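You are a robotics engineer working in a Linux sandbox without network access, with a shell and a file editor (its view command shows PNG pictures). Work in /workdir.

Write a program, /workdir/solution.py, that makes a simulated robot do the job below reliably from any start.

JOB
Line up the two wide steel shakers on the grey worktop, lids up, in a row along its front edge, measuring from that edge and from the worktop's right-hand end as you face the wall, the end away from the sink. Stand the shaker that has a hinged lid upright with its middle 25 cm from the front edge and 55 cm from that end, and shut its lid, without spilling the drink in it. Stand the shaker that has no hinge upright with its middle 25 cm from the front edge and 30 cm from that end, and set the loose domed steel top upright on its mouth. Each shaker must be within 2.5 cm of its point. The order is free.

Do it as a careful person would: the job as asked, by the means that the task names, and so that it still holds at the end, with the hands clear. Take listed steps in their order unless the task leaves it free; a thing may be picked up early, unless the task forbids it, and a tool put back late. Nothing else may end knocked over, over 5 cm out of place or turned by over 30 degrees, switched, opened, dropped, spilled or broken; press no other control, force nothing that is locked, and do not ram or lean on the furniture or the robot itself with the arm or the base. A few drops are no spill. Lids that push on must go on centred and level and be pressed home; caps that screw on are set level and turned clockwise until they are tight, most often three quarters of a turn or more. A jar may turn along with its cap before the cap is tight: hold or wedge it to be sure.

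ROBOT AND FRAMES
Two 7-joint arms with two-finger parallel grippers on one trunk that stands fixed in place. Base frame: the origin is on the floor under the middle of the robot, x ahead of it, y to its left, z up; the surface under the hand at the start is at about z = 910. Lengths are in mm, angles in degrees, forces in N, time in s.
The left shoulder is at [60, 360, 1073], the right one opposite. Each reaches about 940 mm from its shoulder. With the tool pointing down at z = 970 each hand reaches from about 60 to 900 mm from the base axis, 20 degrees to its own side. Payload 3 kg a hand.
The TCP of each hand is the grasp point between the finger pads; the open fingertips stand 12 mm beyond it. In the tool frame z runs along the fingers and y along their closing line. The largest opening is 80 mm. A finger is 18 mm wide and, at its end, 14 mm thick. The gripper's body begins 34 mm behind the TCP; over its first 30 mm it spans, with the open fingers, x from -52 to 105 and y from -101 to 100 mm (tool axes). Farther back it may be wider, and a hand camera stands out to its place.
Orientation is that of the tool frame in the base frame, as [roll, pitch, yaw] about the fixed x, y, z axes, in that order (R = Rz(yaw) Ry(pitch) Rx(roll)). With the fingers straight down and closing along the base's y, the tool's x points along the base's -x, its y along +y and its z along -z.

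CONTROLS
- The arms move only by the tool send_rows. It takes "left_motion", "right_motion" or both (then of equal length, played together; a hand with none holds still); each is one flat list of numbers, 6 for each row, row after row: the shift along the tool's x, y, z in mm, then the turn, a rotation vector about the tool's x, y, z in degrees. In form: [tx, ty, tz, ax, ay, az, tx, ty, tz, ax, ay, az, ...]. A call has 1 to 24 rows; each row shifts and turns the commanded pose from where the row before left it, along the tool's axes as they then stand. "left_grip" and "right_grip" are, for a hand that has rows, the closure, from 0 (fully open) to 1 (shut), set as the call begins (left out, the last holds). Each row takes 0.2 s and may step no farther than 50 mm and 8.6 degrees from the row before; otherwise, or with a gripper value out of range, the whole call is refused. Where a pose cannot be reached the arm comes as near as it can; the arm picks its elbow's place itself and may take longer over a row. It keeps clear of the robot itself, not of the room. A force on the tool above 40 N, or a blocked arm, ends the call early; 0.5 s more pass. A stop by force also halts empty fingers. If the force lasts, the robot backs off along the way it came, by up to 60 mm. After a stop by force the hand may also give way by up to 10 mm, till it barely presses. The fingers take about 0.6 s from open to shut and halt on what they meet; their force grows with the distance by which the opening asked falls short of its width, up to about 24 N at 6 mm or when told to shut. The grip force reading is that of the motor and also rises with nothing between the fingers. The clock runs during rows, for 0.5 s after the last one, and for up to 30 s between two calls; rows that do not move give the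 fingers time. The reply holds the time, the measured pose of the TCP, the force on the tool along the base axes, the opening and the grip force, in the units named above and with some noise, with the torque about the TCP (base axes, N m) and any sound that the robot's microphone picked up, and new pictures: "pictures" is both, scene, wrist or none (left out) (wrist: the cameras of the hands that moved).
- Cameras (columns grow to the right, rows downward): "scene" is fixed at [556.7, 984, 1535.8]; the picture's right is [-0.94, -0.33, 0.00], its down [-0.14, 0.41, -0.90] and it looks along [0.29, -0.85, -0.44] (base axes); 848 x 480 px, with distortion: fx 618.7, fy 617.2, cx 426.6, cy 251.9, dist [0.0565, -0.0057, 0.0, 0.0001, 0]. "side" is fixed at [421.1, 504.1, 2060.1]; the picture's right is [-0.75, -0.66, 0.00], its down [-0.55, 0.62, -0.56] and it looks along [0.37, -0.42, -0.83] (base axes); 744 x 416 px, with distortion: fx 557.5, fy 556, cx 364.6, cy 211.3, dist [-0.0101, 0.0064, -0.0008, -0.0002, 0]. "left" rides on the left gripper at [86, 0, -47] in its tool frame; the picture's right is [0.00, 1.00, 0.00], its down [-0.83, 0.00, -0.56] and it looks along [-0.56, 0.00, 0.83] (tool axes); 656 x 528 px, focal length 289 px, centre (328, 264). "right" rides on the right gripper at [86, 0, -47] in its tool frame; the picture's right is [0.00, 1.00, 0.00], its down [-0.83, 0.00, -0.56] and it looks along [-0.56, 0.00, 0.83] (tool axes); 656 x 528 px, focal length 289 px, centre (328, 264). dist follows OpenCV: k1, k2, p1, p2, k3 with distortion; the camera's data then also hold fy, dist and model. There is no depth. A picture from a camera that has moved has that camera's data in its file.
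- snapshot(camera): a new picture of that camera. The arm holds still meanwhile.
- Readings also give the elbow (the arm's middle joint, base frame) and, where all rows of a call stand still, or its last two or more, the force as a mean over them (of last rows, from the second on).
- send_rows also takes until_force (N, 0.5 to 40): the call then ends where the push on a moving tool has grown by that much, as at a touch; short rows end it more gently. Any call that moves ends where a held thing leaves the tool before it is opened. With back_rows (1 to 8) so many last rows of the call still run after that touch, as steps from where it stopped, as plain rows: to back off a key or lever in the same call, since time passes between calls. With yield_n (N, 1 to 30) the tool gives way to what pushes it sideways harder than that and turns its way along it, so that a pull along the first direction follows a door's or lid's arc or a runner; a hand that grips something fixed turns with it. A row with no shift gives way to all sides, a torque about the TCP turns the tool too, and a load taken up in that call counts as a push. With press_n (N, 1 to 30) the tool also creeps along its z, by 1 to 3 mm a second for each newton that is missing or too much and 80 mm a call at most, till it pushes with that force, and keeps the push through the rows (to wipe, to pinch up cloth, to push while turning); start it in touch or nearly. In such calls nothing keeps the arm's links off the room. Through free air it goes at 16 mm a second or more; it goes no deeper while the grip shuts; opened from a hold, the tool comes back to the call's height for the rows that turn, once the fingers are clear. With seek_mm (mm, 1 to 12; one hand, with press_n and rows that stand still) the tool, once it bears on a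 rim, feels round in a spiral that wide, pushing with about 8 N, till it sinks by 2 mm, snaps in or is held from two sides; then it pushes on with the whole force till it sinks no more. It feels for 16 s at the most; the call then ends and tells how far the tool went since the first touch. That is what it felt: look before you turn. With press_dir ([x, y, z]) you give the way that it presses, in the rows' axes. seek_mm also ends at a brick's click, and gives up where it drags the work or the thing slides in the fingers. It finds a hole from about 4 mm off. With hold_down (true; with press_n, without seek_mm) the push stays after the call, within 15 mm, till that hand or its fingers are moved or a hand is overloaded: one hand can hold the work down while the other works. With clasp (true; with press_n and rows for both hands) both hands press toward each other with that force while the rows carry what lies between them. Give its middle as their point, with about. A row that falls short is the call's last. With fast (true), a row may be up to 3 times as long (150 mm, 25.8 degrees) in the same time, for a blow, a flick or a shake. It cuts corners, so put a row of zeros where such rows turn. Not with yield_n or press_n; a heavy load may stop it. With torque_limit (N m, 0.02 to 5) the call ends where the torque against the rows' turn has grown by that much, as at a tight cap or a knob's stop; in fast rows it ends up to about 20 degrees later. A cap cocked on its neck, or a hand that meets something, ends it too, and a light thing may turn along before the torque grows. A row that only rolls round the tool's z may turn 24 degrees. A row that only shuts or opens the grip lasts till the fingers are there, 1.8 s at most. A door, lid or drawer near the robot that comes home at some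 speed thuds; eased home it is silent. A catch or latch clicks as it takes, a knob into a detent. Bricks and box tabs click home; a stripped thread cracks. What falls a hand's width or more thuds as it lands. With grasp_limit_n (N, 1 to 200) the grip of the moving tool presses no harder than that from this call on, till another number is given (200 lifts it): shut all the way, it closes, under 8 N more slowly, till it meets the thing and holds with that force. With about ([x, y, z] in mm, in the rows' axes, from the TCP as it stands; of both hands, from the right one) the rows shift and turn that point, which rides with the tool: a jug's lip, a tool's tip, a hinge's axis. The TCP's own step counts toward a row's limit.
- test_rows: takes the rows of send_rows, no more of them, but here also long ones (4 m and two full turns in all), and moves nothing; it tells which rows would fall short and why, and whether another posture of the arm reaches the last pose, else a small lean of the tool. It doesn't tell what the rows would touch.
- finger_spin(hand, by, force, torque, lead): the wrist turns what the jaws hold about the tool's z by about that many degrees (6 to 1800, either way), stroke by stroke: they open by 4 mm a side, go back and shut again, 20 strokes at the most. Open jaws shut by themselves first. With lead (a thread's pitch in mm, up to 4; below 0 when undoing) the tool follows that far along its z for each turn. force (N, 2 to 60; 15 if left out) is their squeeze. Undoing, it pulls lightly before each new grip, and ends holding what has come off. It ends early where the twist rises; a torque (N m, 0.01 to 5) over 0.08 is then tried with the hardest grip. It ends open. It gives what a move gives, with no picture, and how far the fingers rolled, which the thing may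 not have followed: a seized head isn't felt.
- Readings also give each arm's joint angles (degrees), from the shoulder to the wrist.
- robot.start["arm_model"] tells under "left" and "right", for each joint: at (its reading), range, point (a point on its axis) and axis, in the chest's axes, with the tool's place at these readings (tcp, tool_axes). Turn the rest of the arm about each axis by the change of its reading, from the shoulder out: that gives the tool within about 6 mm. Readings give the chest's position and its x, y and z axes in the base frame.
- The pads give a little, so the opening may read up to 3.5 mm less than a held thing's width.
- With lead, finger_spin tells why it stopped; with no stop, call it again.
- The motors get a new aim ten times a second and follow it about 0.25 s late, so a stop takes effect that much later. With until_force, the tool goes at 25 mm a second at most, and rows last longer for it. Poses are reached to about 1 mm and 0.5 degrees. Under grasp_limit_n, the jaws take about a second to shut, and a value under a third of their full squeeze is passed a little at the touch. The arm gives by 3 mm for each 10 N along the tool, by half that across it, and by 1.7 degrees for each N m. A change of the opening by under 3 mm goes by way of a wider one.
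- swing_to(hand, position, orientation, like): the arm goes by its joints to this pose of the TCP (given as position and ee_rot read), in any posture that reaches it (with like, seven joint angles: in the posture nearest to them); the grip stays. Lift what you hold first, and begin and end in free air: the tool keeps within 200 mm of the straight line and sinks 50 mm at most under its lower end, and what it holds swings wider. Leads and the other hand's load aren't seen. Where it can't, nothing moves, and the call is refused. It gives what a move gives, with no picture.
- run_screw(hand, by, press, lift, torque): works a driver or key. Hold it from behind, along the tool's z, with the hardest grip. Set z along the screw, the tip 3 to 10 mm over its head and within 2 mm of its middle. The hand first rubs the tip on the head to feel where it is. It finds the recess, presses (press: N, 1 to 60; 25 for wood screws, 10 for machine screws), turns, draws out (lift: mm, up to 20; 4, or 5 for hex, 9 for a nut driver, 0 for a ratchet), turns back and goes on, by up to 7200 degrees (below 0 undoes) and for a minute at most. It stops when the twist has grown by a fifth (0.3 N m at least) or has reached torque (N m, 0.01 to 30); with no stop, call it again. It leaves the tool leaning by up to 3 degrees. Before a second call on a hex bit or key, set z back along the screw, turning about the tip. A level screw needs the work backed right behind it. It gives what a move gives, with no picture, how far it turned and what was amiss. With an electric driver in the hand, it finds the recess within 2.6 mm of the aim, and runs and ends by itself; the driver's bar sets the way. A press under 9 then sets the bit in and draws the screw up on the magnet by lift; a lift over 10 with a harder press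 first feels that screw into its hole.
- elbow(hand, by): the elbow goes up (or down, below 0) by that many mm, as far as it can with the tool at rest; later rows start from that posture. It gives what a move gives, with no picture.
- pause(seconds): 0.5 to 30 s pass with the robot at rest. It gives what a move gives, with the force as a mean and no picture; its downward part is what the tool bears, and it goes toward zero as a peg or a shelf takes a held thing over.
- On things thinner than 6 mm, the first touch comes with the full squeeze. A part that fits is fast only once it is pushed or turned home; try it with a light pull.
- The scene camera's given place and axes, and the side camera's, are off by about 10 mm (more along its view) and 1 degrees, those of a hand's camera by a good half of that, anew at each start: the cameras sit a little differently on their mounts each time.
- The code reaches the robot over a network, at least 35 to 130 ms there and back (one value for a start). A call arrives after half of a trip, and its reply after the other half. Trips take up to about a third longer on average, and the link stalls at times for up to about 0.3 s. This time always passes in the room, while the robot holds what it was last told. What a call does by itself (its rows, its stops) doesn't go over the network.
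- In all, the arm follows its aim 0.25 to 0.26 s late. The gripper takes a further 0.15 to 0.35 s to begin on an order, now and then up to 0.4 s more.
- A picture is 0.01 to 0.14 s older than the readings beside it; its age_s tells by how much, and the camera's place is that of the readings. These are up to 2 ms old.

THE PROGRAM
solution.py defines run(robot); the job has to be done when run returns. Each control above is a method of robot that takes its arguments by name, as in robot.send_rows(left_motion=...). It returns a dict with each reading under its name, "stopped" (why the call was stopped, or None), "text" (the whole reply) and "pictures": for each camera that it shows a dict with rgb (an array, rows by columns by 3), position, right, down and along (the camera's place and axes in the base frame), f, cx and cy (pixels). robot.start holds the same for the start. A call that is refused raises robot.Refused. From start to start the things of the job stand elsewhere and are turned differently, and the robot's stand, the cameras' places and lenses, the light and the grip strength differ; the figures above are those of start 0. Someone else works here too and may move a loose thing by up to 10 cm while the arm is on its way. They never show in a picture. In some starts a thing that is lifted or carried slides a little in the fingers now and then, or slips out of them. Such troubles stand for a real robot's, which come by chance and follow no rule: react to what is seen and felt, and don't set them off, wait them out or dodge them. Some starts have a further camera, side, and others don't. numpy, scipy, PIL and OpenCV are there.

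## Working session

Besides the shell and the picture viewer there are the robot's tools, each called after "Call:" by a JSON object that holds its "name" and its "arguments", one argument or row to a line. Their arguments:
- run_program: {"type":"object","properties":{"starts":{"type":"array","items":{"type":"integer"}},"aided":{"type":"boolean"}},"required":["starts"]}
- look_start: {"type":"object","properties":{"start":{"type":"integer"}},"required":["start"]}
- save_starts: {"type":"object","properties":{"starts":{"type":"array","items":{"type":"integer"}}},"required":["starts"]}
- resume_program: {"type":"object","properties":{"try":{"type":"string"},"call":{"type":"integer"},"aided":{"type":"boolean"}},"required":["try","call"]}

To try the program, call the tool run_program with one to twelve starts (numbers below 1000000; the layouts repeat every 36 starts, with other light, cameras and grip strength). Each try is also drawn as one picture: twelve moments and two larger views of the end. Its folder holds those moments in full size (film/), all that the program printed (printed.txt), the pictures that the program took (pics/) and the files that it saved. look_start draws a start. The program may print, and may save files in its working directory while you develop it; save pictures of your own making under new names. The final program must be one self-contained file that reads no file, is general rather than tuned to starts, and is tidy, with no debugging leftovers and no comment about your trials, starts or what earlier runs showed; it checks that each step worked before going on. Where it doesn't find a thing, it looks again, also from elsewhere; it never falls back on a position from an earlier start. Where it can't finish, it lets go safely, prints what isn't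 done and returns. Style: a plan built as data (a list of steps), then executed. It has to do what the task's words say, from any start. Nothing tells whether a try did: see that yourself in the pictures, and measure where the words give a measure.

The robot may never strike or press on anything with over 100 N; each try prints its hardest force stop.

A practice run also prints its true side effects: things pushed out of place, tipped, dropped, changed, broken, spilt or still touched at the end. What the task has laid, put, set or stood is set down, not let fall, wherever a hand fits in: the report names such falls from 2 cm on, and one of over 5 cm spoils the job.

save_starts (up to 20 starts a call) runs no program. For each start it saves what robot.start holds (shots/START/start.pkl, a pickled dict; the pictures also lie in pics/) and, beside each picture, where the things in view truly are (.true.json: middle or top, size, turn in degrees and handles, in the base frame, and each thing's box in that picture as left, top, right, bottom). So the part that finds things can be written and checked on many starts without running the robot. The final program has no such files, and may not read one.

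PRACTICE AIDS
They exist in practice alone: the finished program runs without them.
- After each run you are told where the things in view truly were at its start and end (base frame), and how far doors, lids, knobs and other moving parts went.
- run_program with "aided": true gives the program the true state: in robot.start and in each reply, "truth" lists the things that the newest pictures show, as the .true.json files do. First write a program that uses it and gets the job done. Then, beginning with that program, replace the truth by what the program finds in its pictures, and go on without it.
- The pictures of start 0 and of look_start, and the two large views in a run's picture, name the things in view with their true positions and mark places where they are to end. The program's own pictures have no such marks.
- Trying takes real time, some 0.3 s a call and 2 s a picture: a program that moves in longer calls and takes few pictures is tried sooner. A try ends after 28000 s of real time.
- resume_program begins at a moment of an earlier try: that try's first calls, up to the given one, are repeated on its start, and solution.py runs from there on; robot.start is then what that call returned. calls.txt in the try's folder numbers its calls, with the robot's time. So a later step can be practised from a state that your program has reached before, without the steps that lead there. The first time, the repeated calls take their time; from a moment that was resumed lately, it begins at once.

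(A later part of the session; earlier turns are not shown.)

Call:
{"name": "run_program", "arguments": {
  "starts": [236,237,238,239,240,241,242,243,244,245,246,247]
}}

```text
start 236: the program ran to its end; ended at 197 s after 88 calls; force stops 0; side effects: none; picture: runs/026_start236/film.png
truly, at the start (base frame, mm): steel shaker middle [862.0, 200.0, 993.0], turned 0.0 degrees; right back bar worktop top [838.0, 17.0, 910.0], turned -90.0 degrees; shaker lid middle [862.0, 271.0, 1122.0], turned to 115.2 degrees (shut 0.0, open 120.0); cocktail shaker middle [770.0, -85.0, 981.0], turned 17.0 degrees; shaker top middle [729.0, -331.0, 956.0], turned -2.0 degrees
truly, at the end (base frame, mm): steel shaker middle [782.0, 48.0, 993.0], turned -4.0 degrees; right back bar worktop top [838.0, 17.0, 910.0], turned -90.0 degrees; shaker lid middle [782.0, 47.0, 1080.0], turned to -0.0 degrees (shut 0.0, open 120.0); cocktail shaker middle [780.0, -195.0, 981.0], turned 18.0 degrees; shaker top middle [780.0, -194.0, 1088.0], turned -2.0 degrees
truly, parts that move: shaker lid turns from 0 (shut) to 120 (open) degrees: 115.2 at the start, -0 to 116 on the way, -0 at the end; spray bottle trigger turns from 0 (shut) to 20 (open) degrees: -0 at the start, -0 to -0 on the way, -0 at the end

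start 237: the program ran to its end; ended at 201 s after 88 calls; force stops 0; side effects: none; picture: runs/026_start237/film.png
truly, at the start (base frame, mm): steel shaker middle [922.0, 250.0, 993.0], turned 0.0 degrees; right back bar worktop top [888.0, 67.0, 910.0], turned -90.0 degrees; shaker lid middle [922.0, 321.0, 1122.0], turned to 115.2 degrees (shut 0.0, open 120.0); cocktail shaker middle [758.0, -37.0, 981.0], turned 49.0 degrees; shaker top middle [802.0, -300.0, 956.0], turned 0.0 degrees
truly, at the end (base frame, mm): steel shaker middle [831.0, 102.0, 993.0], turned -6.0 degrees; right back bar worktop top [888.0, 67.0, 910.0], turned -90.0 degrees; shaker lid middle [831.0, 100.0, 1080.0], turned to -0.0 degrees (shut 0.0, open 120.0); cocktail shaker middle [829.0, -149.0, 981.0], turned 47.0 degrees; shaker top middle [829.0, -148.0, 1088.0], turned 0.0 degrees
truly, parts that move: shaker lid turns from 0 (shut) to 120 (open) degrees: 115.2 at the start, -0 to 115.9 on the way, -0 at the end; spray bottle trigger turns from 0 (shut) to 20 (open) degrees: -0 at the start, -0 to -0 on the way, -0 at the end

start 238: the program ran to its end; ended at 206 s after 88 calls; force stops 0; side effects: none; picture: runs/026_start238/film.png
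truly, at the start (base frame, mm): steel shaker middle [881.0, 150.0, 993.0], turned 0.0 degrees; right back bar worktop top [838.0, -33.0, 910.0], turned -90.0 degrees; shaker lid middle [881.0, 221.0, 1122.0], turned to 115.2 degrees (shut 0.0, open 120.0); cocktail shaker middle [741.0, -119.0, 981.0], turned -105.0 degrees; shaker top middle [761.0, -400.0, 956.0], turned 0.0 degrees; liqueur bottle middle [964.0, -276.0, 1556.0], turned -101.0 degrees; liqueur bottle middle [966.0, -184.0, 1556.0], turned -81.0 degrees
truly, at the end (base frame, mm): steel shaker middle [785.0, -2.0, 993.0], turned -7.0 degrees; right back bar worktop top [838.0, -33.0, 910.0], turned -90.0 degrees; shaker lid middle [785.0, -4.0, 1080.0], turned to -0.0 degrees (shut 0.0, open 120.0); cocktail shaker middle [781.0, -254.0, 981.0], turned -106.0 degrees; shaker top middle [780.0, -253.0, 1088.0], turned 0.0 degrees
truly, parts that move: shaker lid turns from 0 (shut) to 120 (open) degrees: 115.2 at the start, -0 to 116.4 on the way, -0 at the end; spray bottle trigger turns from 0 (shut) to 20 (open) degrees: -0 at the start, -0 to -0 on the way, -0 at the end

start 239: the program ran to its end; ended at 201 s after 90 calls; force stops 0; side effects: none; picture: runs/026_start239/film.png
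truly, at the start (base frame, mm): steel shaker middle [915.0, 203.0, 993.0], turned 4.0 degrees; right back bar worktop top [838.0, 17.0, 910.0], turned -90.0 degrees; shaker lid middle [910.0, 274.0, 1122.0], turned to 115.2 degrees (shut 0.0, open 120.0); cocktail shaker middle [768.0, -86.0, 981.0], turned -21.0 degrees; shaker top middle [788.0, -348.0, 956.0], turned -99.0 degrees
truly, at the end (base frame, mm): steel shaker middle [778.0, 48.0, 993.0], turned 4.0 degrees; right back bar worktop top [838.0, 17.0, 910.0], turned -90.0 degrees; shaker lid middle [778.0, 46.0, 1080.0], turned to -0.0 degrees (shut 0.0, open 120.0); cocktail shaker middle [775.0, -199.0, 981.0], turned -24.0 degrees; shaker top middle [775.0, -200.0, 1088.0], turned -99.0 degrees
truly, parts that move: shaker lid turns from 0 (shut) to 120 (open) degrees: 115.2 at the start, -0 to 115.7 on the way, -0 at the end; spray bottle trigger turns from 0 (shut) to 20 (open) degrees: -0 at the start, -0 to -0 on the way, -0 at the end

start 240: the program ran to its end; ended at 202 s after 88 calls; force stops 0; side effects: none; picture: runs/026_start240/film.png
truly, at the start (base frame, mm): steel shaker middle [884.0, 250.0, 993.0], turned 0.0 degrees; right back bar worktop top [838.0, 67.0, 910.0], turned -90.0 degrees; shaker lid middle [884.0, 321.0, 1122.0], turned to 115.2 degrees (shut 0.0, open 120.0); cocktail shaker middle [719.0, -32.0, 981.0], turned 154.0 degrees; shaker top middle [761.0, -288.0, 956.0], turned -25.0 degrees
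truly, at the end (base frame, mm): steel shaker middle [783.0, 98.0, 993.0], turned -2.0 degrees; right back bar worktop top [838.0, 67.0, 910.0], turned -90.0 degrees; shaker lid middle [783.0, 96.0, 1080.0], turned to -0.0 degrees (shut 0.0, open 120.0); cocktail shaker middle [781.0, -150.0, 981.0], turned 153.0 degrees; shaker top middle [781.0, -149.0, 1088.0], turned -25.0 degrees
truly, parts that move: shaker lid turns from 0 (shut) to 120 (open) degrees: 115.2 at the start, -0 to 115.2 on the way, -0 at the end; spray bottle trigger turns from 0 (shut) to 20 (open) degrees: -0 at the start, -0 to -0 on the way, -0 at the end

start 241: the program ran to its end; ended at 205 s after 88 calls; force stops 0; side effects: none; picture: runs/026_start241/film.png
truly, at the start (base frame, mm): steel shaker middle [890.0, 200.0, 993.0], turned 0.0 degrees; right back bar worktop top [838.0, 17.0, 910.0], turned -90.0 degrees; shaker lid middle [890.0, 271.0, 1122.0], turned to 115.2 degrees (shut 0.0, open 120.0); cocktail shaker middle [767.0, -68.0, 981.0], turned -148.0 degrees; shaker top middle [776.0, -321.0, 956.0], turned 171.0 degrees
truly, at the end (base frame, mm): steel shaker middle [787.0, 56.0, 993.0], turned -8.0 degrees; right back bar worktop top [838.0, 17.0, 910.0], turned -90.0 degrees; shaker lid middle [787.0, 55.0, 1080.0], turned to -0.0 degrees (shut 0.0, open 120.0); cocktail shaker middle [779.0, -202.0, 981.0], turned -146.0 degrees; shaker top middle [780.0, -203.0, 1088.0], turned 171.0 degrees
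truly, parts that move: shaker lid turns from 0 (shut) to 120 (open) degrees: 115.2 at the start, -0 to 115.8 on the way, -0 at the end; spray bottle trigger turns from 0 (shut) to 20 (open) degrees: -0 at the start, -0 to -0 on the way, -0 at the end; glasswasher start button slides from 0 (shut) to 2 (open) mm: -0 at the start, -0 to -0 on the way, -0 at the end

start 242: the program ran to its end; ended at 213 s after 95 calls; force stops 0; side effects: none; picture: runs/026_start242/film.png
truly, at the start (base frame, mm): steel shaker middle [897.0, 200.0, 993.0], turned 0.0 degrees; right back bar worktop top [838.0, 17.0, 910.0], turned -90.0 degrees; shaker lid middle [897.0, 271.0, 1122.0], turned to 115.2 degrees (shut 0.0, open 120.0); cocktail shaker middle [801.0, -63.0, 981.0], turned 162.0 degrees; shaker top middle [848.0, -358.0, 956.0], turned -180.0 degrees
truly, at the end (base frame, mm): steel shaker middle [784.0, 53.0, 993.0], turned -6.0 degrees; right back bar worktop top [838.0, 17.0, 910.0], turned -90.0 degrees; shaker lid middle [783.0, 51.0, 1080.0], turned to -0.0 degrees (shut 0.0, open 120.0); cocktail shaker middle [780.0, -194.0, 981.0], turned 165.0 degrees; shaker top middle [780.0, -194.0, 1088.0], turned -180.0 degrees
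truly, parts that move: shaker lid turns from 0 (shut) to 120 (open) degrees: 115.2 at the start, -0 to 116.5 on the way, -0 at the end; spray bottle trigger turns from 0 (shut) to 20 (open) degrees: -0 at the start, -0 to -0 on the way, -0 at the end
stand the plain shaker on its point: the plain shaker is no longer under the hand

start 243: the program ran to its end; ended at 223 s after 102 calls; force stops 0; side effects: none; picture: runs/026_start243/film.png
truly, at the start (base frame, mm): steel shaker middle [860.0, 150.0, 993.0], turned 0.0 degrees; right back bar worktop top [838.0, -33.0, 910.0], turned -90.0 degrees; shaker lid middle [860.0, 221.0, 1122.0], turned to 115.2 degrees (shut 0.0, open 120.0); cocktail shaker middle [770.0, -130.0, 981.0], turned 22.0 degrees; shaker top middle [757.0, -371.0, 956.0], turned -68.0 degrees
truly, at the end (base frame, mm): steel shaker middle [780.0, -1.0, 993.0], turned -2.0 degrees; right back bar worktop top [838.0, -33.0, 910.0], turned -90.0 degrees; shaker lid middle [780.0, -3.0, 1080.0], turned to -0.0 degrees (shut 0.0, open 120.0); cocktail shaker middle [780.0, -252.0, 981.0], turned 21.0 degrees; shaker top middle [779.0, -252.0, 1088.0], turned -68.0 degrees
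truly, parts that move: shaker lid turns from 0 (shut) to 120 (open) degrees: 115.2 at the start, -0 to 115.6 on the way, -0 at the end; spray bottle trigger turns from 0 (shut) to 20 (open) degrees: -0 at the start, -0 to -0 on the way, -0 at the end

start 244: the program ran to its end; ended at 287 s after 131 calls; force stops 0; side effects: none; picture: runs/026_start244/film.png
truly, at the start (base frame, mm): steel shaker middle [854.0, 200.0, 993.0], turned 0.0 degrees; right back bar worktop top [838.0, 17.0, 910.0], turned -90.0 degrees; shaker lid middle [854.0, 271.0, 1122.0], turned to 115.2 degrees (shut 0.0, open 120.0); cocktail shaker middle [761.0, -62.0, 981.0], turned 124.0 degrees; shaker top middle [734.0, -350.0, 956.0], turned 0.0 degrees
truly, at the end (base frame, mm): steel shaker middle [780.0, 47.0, 993.0], turned -2.0 degrees; right back bar worktop top [838.0, 17.0, 910.0], turned -90.0 degrees; shaker lid middle [780.0, 45.0, 1080.0], turned to -0.0 degrees (shut 0.0, open 120.0); cocktail shaker middle [778.0, -201.0, 981.0], turned 126.0 degrees; shaker top middle [778.0, -201.0, 1088.0], turned 90.0 degrees
truly, parts that move: shaker lid turns from 0 (shut) to 120 (open) degrees: 115.2 at the start, -0 to 119.9 on the way, -0 at the end; spray bottle trigger turns from 0 (shut) to 20 (open) degrees: -0 at the start, -0 to -0 on the way, -0 at the end
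set the domed top on the plain shaker: the fingers don't hold the domed top

start 245: the program ran to its end; ended at 211 s after 95 calls; force stops 0; side effects: none; picture: runs/026_start245/film.png
truly, at the start (base frame, mm): steel shaker middle [899.0, 250.0, 993.0], turned 0.0 degrees; right back bar worktop top [838.0, 67.0, 910.0], turned -90.0 degrees; shaker lid middle [899.0, 321.0, 1122.0], turned to 115.2 degrees (shut 0.0, open 120.0); cocktail shaker middle [769.0, -30.0, 981.0], turned -34.0 degrees; shaker top middle [771.0, -289.0, 956.0], turned -122.0 degrees; brandy bottle middle [975.0, 254.0, 1551.0], turned -87.0 degrees; brandy bottle middle [975.0, 146.0, 1551.0], turned -92.0 degrees
truly, at the end (base frame, mm): steel shaker middle [782.0, 100.0, 993.0], turned -4.0 degrees; right back bar worktop top [838.0, 67.0, 910.0], turned -90.0 degrees; shaker lid middle [782.0, 98.0, 1080.0], turned to -0.0 degrees (shut 0.0, open 120.0); cocktail shaker middle [779.0, -148.0, 981.0], turned -28.0 degrees; shaker top middle [777.0, -148.0, 1088.0], turned -122.0 degrees
truly, parts that move: shaker lid turns from 0 (shut) to 120 (open) degrees: 115.2 at the start, -0 to 116.3 on the way, -0 at the end; spray bottle trigger turns from 0 (shut) to 20 (open) degrees: -0 at the start, -0 to -0 on the way, -0 at the end
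stand the plain shaker on its point: the plain shaker is no longer under the hand

start 246: the program ran to its end; ended at 228 s after 92 calls; force stops 0; side effects: none; picture: runs/026_start246/film.png
truly, at the start (base frame, mm): steel shaker middle [930.0, 157.0, 993.0], turned 14.0 degrees; right back bar worktop top [888.0, -33.0, 910.0], turned -90.0 degrees; shaker lid middle [913.0, 226.0, 1122.0], turned to 115.2 degrees (shut 0.0, open 120.0); cocktail shaker middle [795.0, -138.0, 981.0], turned 175.0 degrees; shaker top middle [814.0, -361.0, 956.0], turned -97.0 degrees
truly, at the end (base frame, mm): steel shaker middle [830.0, -4.0, 993.0], turned 13.0 degrees; right back bar worktop top [888.0, -33.0, 910.0], turned -90.0 degrees; shaker lid middle [830.0, -5.0, 1080.0], turned to -0.0 degrees (shut 0.0, open 120.0); cocktail shaker middle [828.0, -254.0, 981.0], turned 174.0 degrees; shaker top middle [827.0, -255.0, 1088.0], turned -97.0 degrees
truly, parts that move: shaker lid turns from 0 (shut) to 120 (open) degrees: 115.2 at the start, -0 to 115.7 on the way, -0 at the end; spray bottle trigger turns from 0 (shut) to 20 (open) degrees: -0 at the start, -0 to -0 on the way, -0 at the end

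start 247: the program ran to its end; ended at 203 s after 88 calls; force stops 0; side effects: none; picture: runs/026_start247/film.png
truly, at the start (base frame, mm): steel shaker middle [878.0, 150.0, 993.0], turned 0.0 degrees; right back bar worktop top [838.0, -33.0, 910.0], turned -90.0 degrees; shaker lid middle [878.0, 221.0, 1122.0], turned to 115.2 degrees (shut 0.0, open 120.0); cocktail shaker middle [744.0, -111.0, 981.0], turned -97.0 degrees; shaker top middle [747.0, -376.0, 956.0], turned -130.0 degrees
truly, at the end (base frame, mm): steel shaker middle [780.0, -1.0, 993.0], turned -6.0 degrees; right back bar worktop top [838.0, -33.0, 910.0], turned -90.0 degrees; shaker lid middle [780.0, -2.0, 1080.0], turned to -0.0 degrees (shut 0.0, open 120.0); cocktail shaker middle [780.0, -257.0, 981.0], turned -100.0 degrees; shaker top middle [780.0, -257.0, 1088.0], turned -130.0 degrees
truly, parts that move: shaker lid turns from 0 (shut) to 120 (open) degrees: 115.2 at the start, -0 to 115.8 on the way, -0 at the end; spray bottle trigger turns from 0 (shut) to 20 (open) degrees: -0 at the start, -0 to -0 on the way, -0 at the end
```

View /workdir/runs/026_start244/film.png

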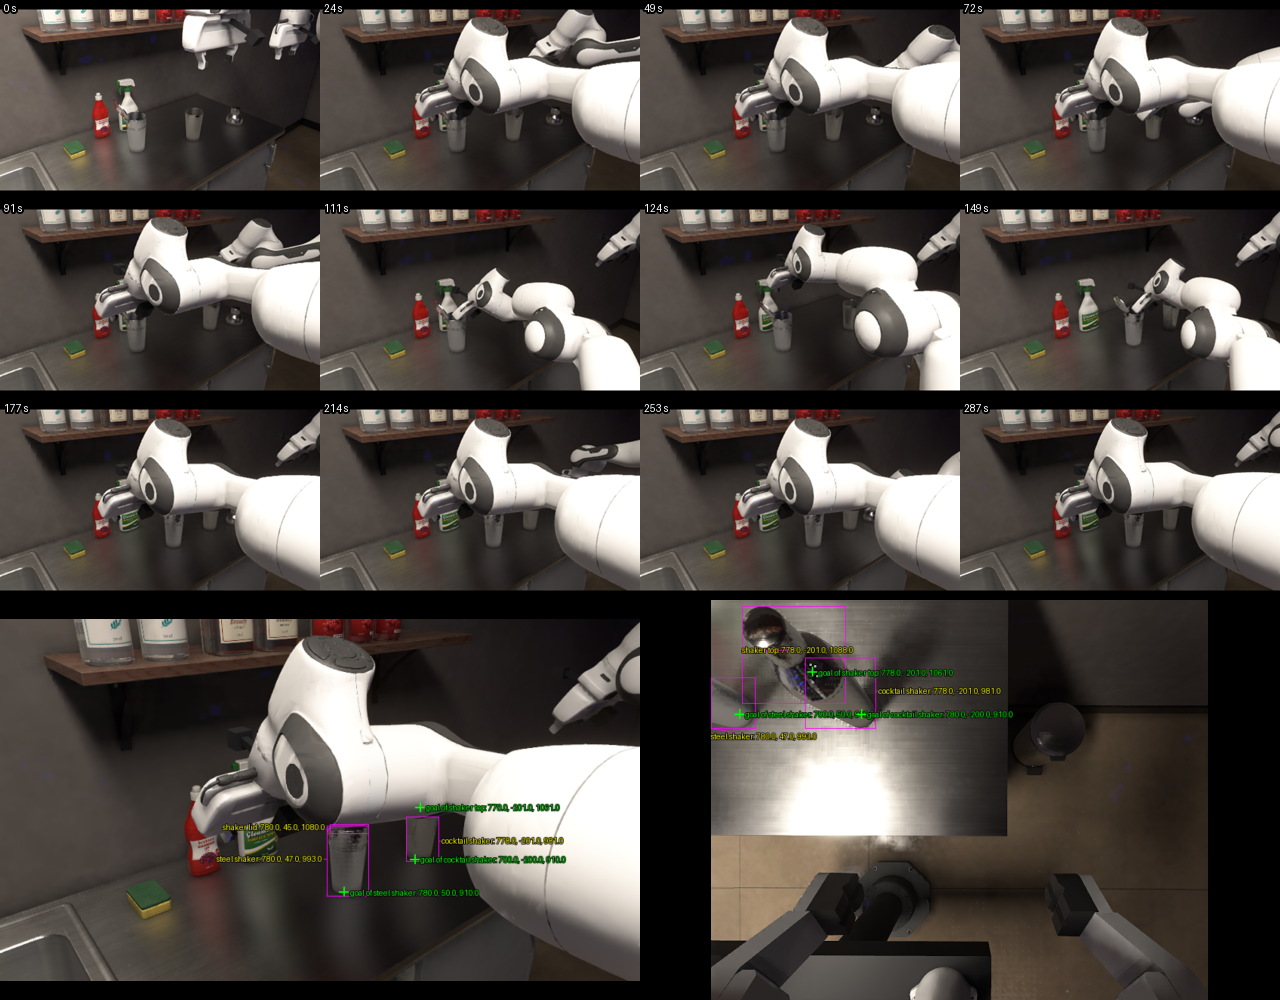

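```bash
cd /workdir; cmp solution.py runs/026_start247/solution.py && echo same; for s in 243 244; do echo "== $s"; awk '{printf "%s:%s%s ", $1,$2, ($4=="snapshot"?"P":($4=="test_rows"?"T":""))}' runs/026_start$s/calls.txt; echo; done; grep -nE 'truth|open\(|pickle|THROW' solution.py
```

```text
same
== 243
1:3.9 2:7.6 3:9.6 4:11.8 5:11.8P 6:15.0 7:15.1P 8:18.1 9:19.4 10:19.5P 11:22.9 12:22.9P 13:30.1 14:30.1P 15:32.5 16:36.3 17:36.3P 18:47.8 19:50.4 20:50.4P 21:54.7 22:54.8P 23:57.6T 24:58.8 25:65.3 26:65.4P 27:67.8 28:69.8 29:71.0 30:72.4 31:73.8 32:75.4 33:77.4 34:79.8 35:81.4 36:81.5P 37:84.4T 38:86.1 39:92.5 40:92.6P 41:95.1 42:97.3 43:98.4 44:99.8 45:104.7 46:106.5 47:108.6 48:111.0 49:112.4 50:112.4P 51:115.2 52:115.3P 53:117.3 54:120.0 55:120.1P 56:123.4T 57:124.8 58:127.2 59:127.3P 60:129.8 61:129.8P 62:132.3 63:132.4P 64:134.7 65:136.7 66:138.1 67:139.4 68:147.0 69:148.8 70:150.7 71:152.9 72:154.3 73:154.3P 74:156.5 75:160.1 76:160.2P 77:164.8 78:167.5 79:169.5 80:170.9 81:170.9P 82:174.7 83:175.7T 84:178.8 85:187.3 86:187.3P 87:190.0 88:191.9 89:195.7 90:195.8P 91:201.1 92:205.9 93:207.9 94:209.6 95:211.3 96:211.3P 97:212.9 98:212.9P 99:215.4 100:218.5 101:218.6P 102:222.5 
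== 244
1:3.8 2:7.6 3:9.3 4:12.0 5:12.0P 6:15.2 7:15.2P 8:18.8 9:20.0 10:20.0P 11:23.6 12:23.6P 13:31.5 14:31.5P 15:33.9 16:37.6 17:37.7P 18:49.3 19:52.0 20:52.0P 21:56.1 22:56.1P 23:58.9T 24:60.2 25:66.8 26:66.8P 27:69.2 28:71.1 29:72.5 30:73.8 31:80.3 32:81.8 33:83.7 34:86.0 35:88.1 36:88.2P 37:91.0 38:91.1P 39:93.4 40:96.1 41:96.1P 42:99.5T 43:101.0 44:103.5 45:103.5P 46:105.9 47:105.9P 48:108.3 49:108.4P 50:110.7 51:112.8 52:114.2 53:115.5 54:117.4 55:118.5 56:120.6 57:122.8 58:124.3 59:124.3P 60:126.6T 61:128.6 62:131.1 63:131.1P 64:133.6 65:133.6P 66:136.1 67:136.1P 68:138.5 69:140.5 70:141.6 71:143.0 72:149.4 73:151.1 74:153.1 75:155.2 76:156.8 77:156.8P 78:159.1 79:162.8 80:162.8P 81:167.6 82:170.3 83:172.2 84:173.6 85:173.6P 86:177.3 87:178.1T 88:179.8 89:188.3 90:188.4P 91:190.9 92:192.9 93:195.5 94:197.6 95:199.2 96:200.3 97:200.3P 98:201.8T 99:205.2 100:214.0 101:218.0 102:219.9 103:225.4 104:227.0 105:229.1 106:231.0 107:233.8 108:235.4 109:235.4P 110:238.6 111:238.6P 112:239.6T 113:241.5 114:250.0 115:250.0P 116:252.7 117:254.6 118:258.9 119:259.0P 120:265.4 121:270.1 122:272.1 123:273.8 124:275.5 125:275.6P 126:277.0 127:277.0P 128:279.5 129:282.9 130:283.0P 131:286.8 
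```

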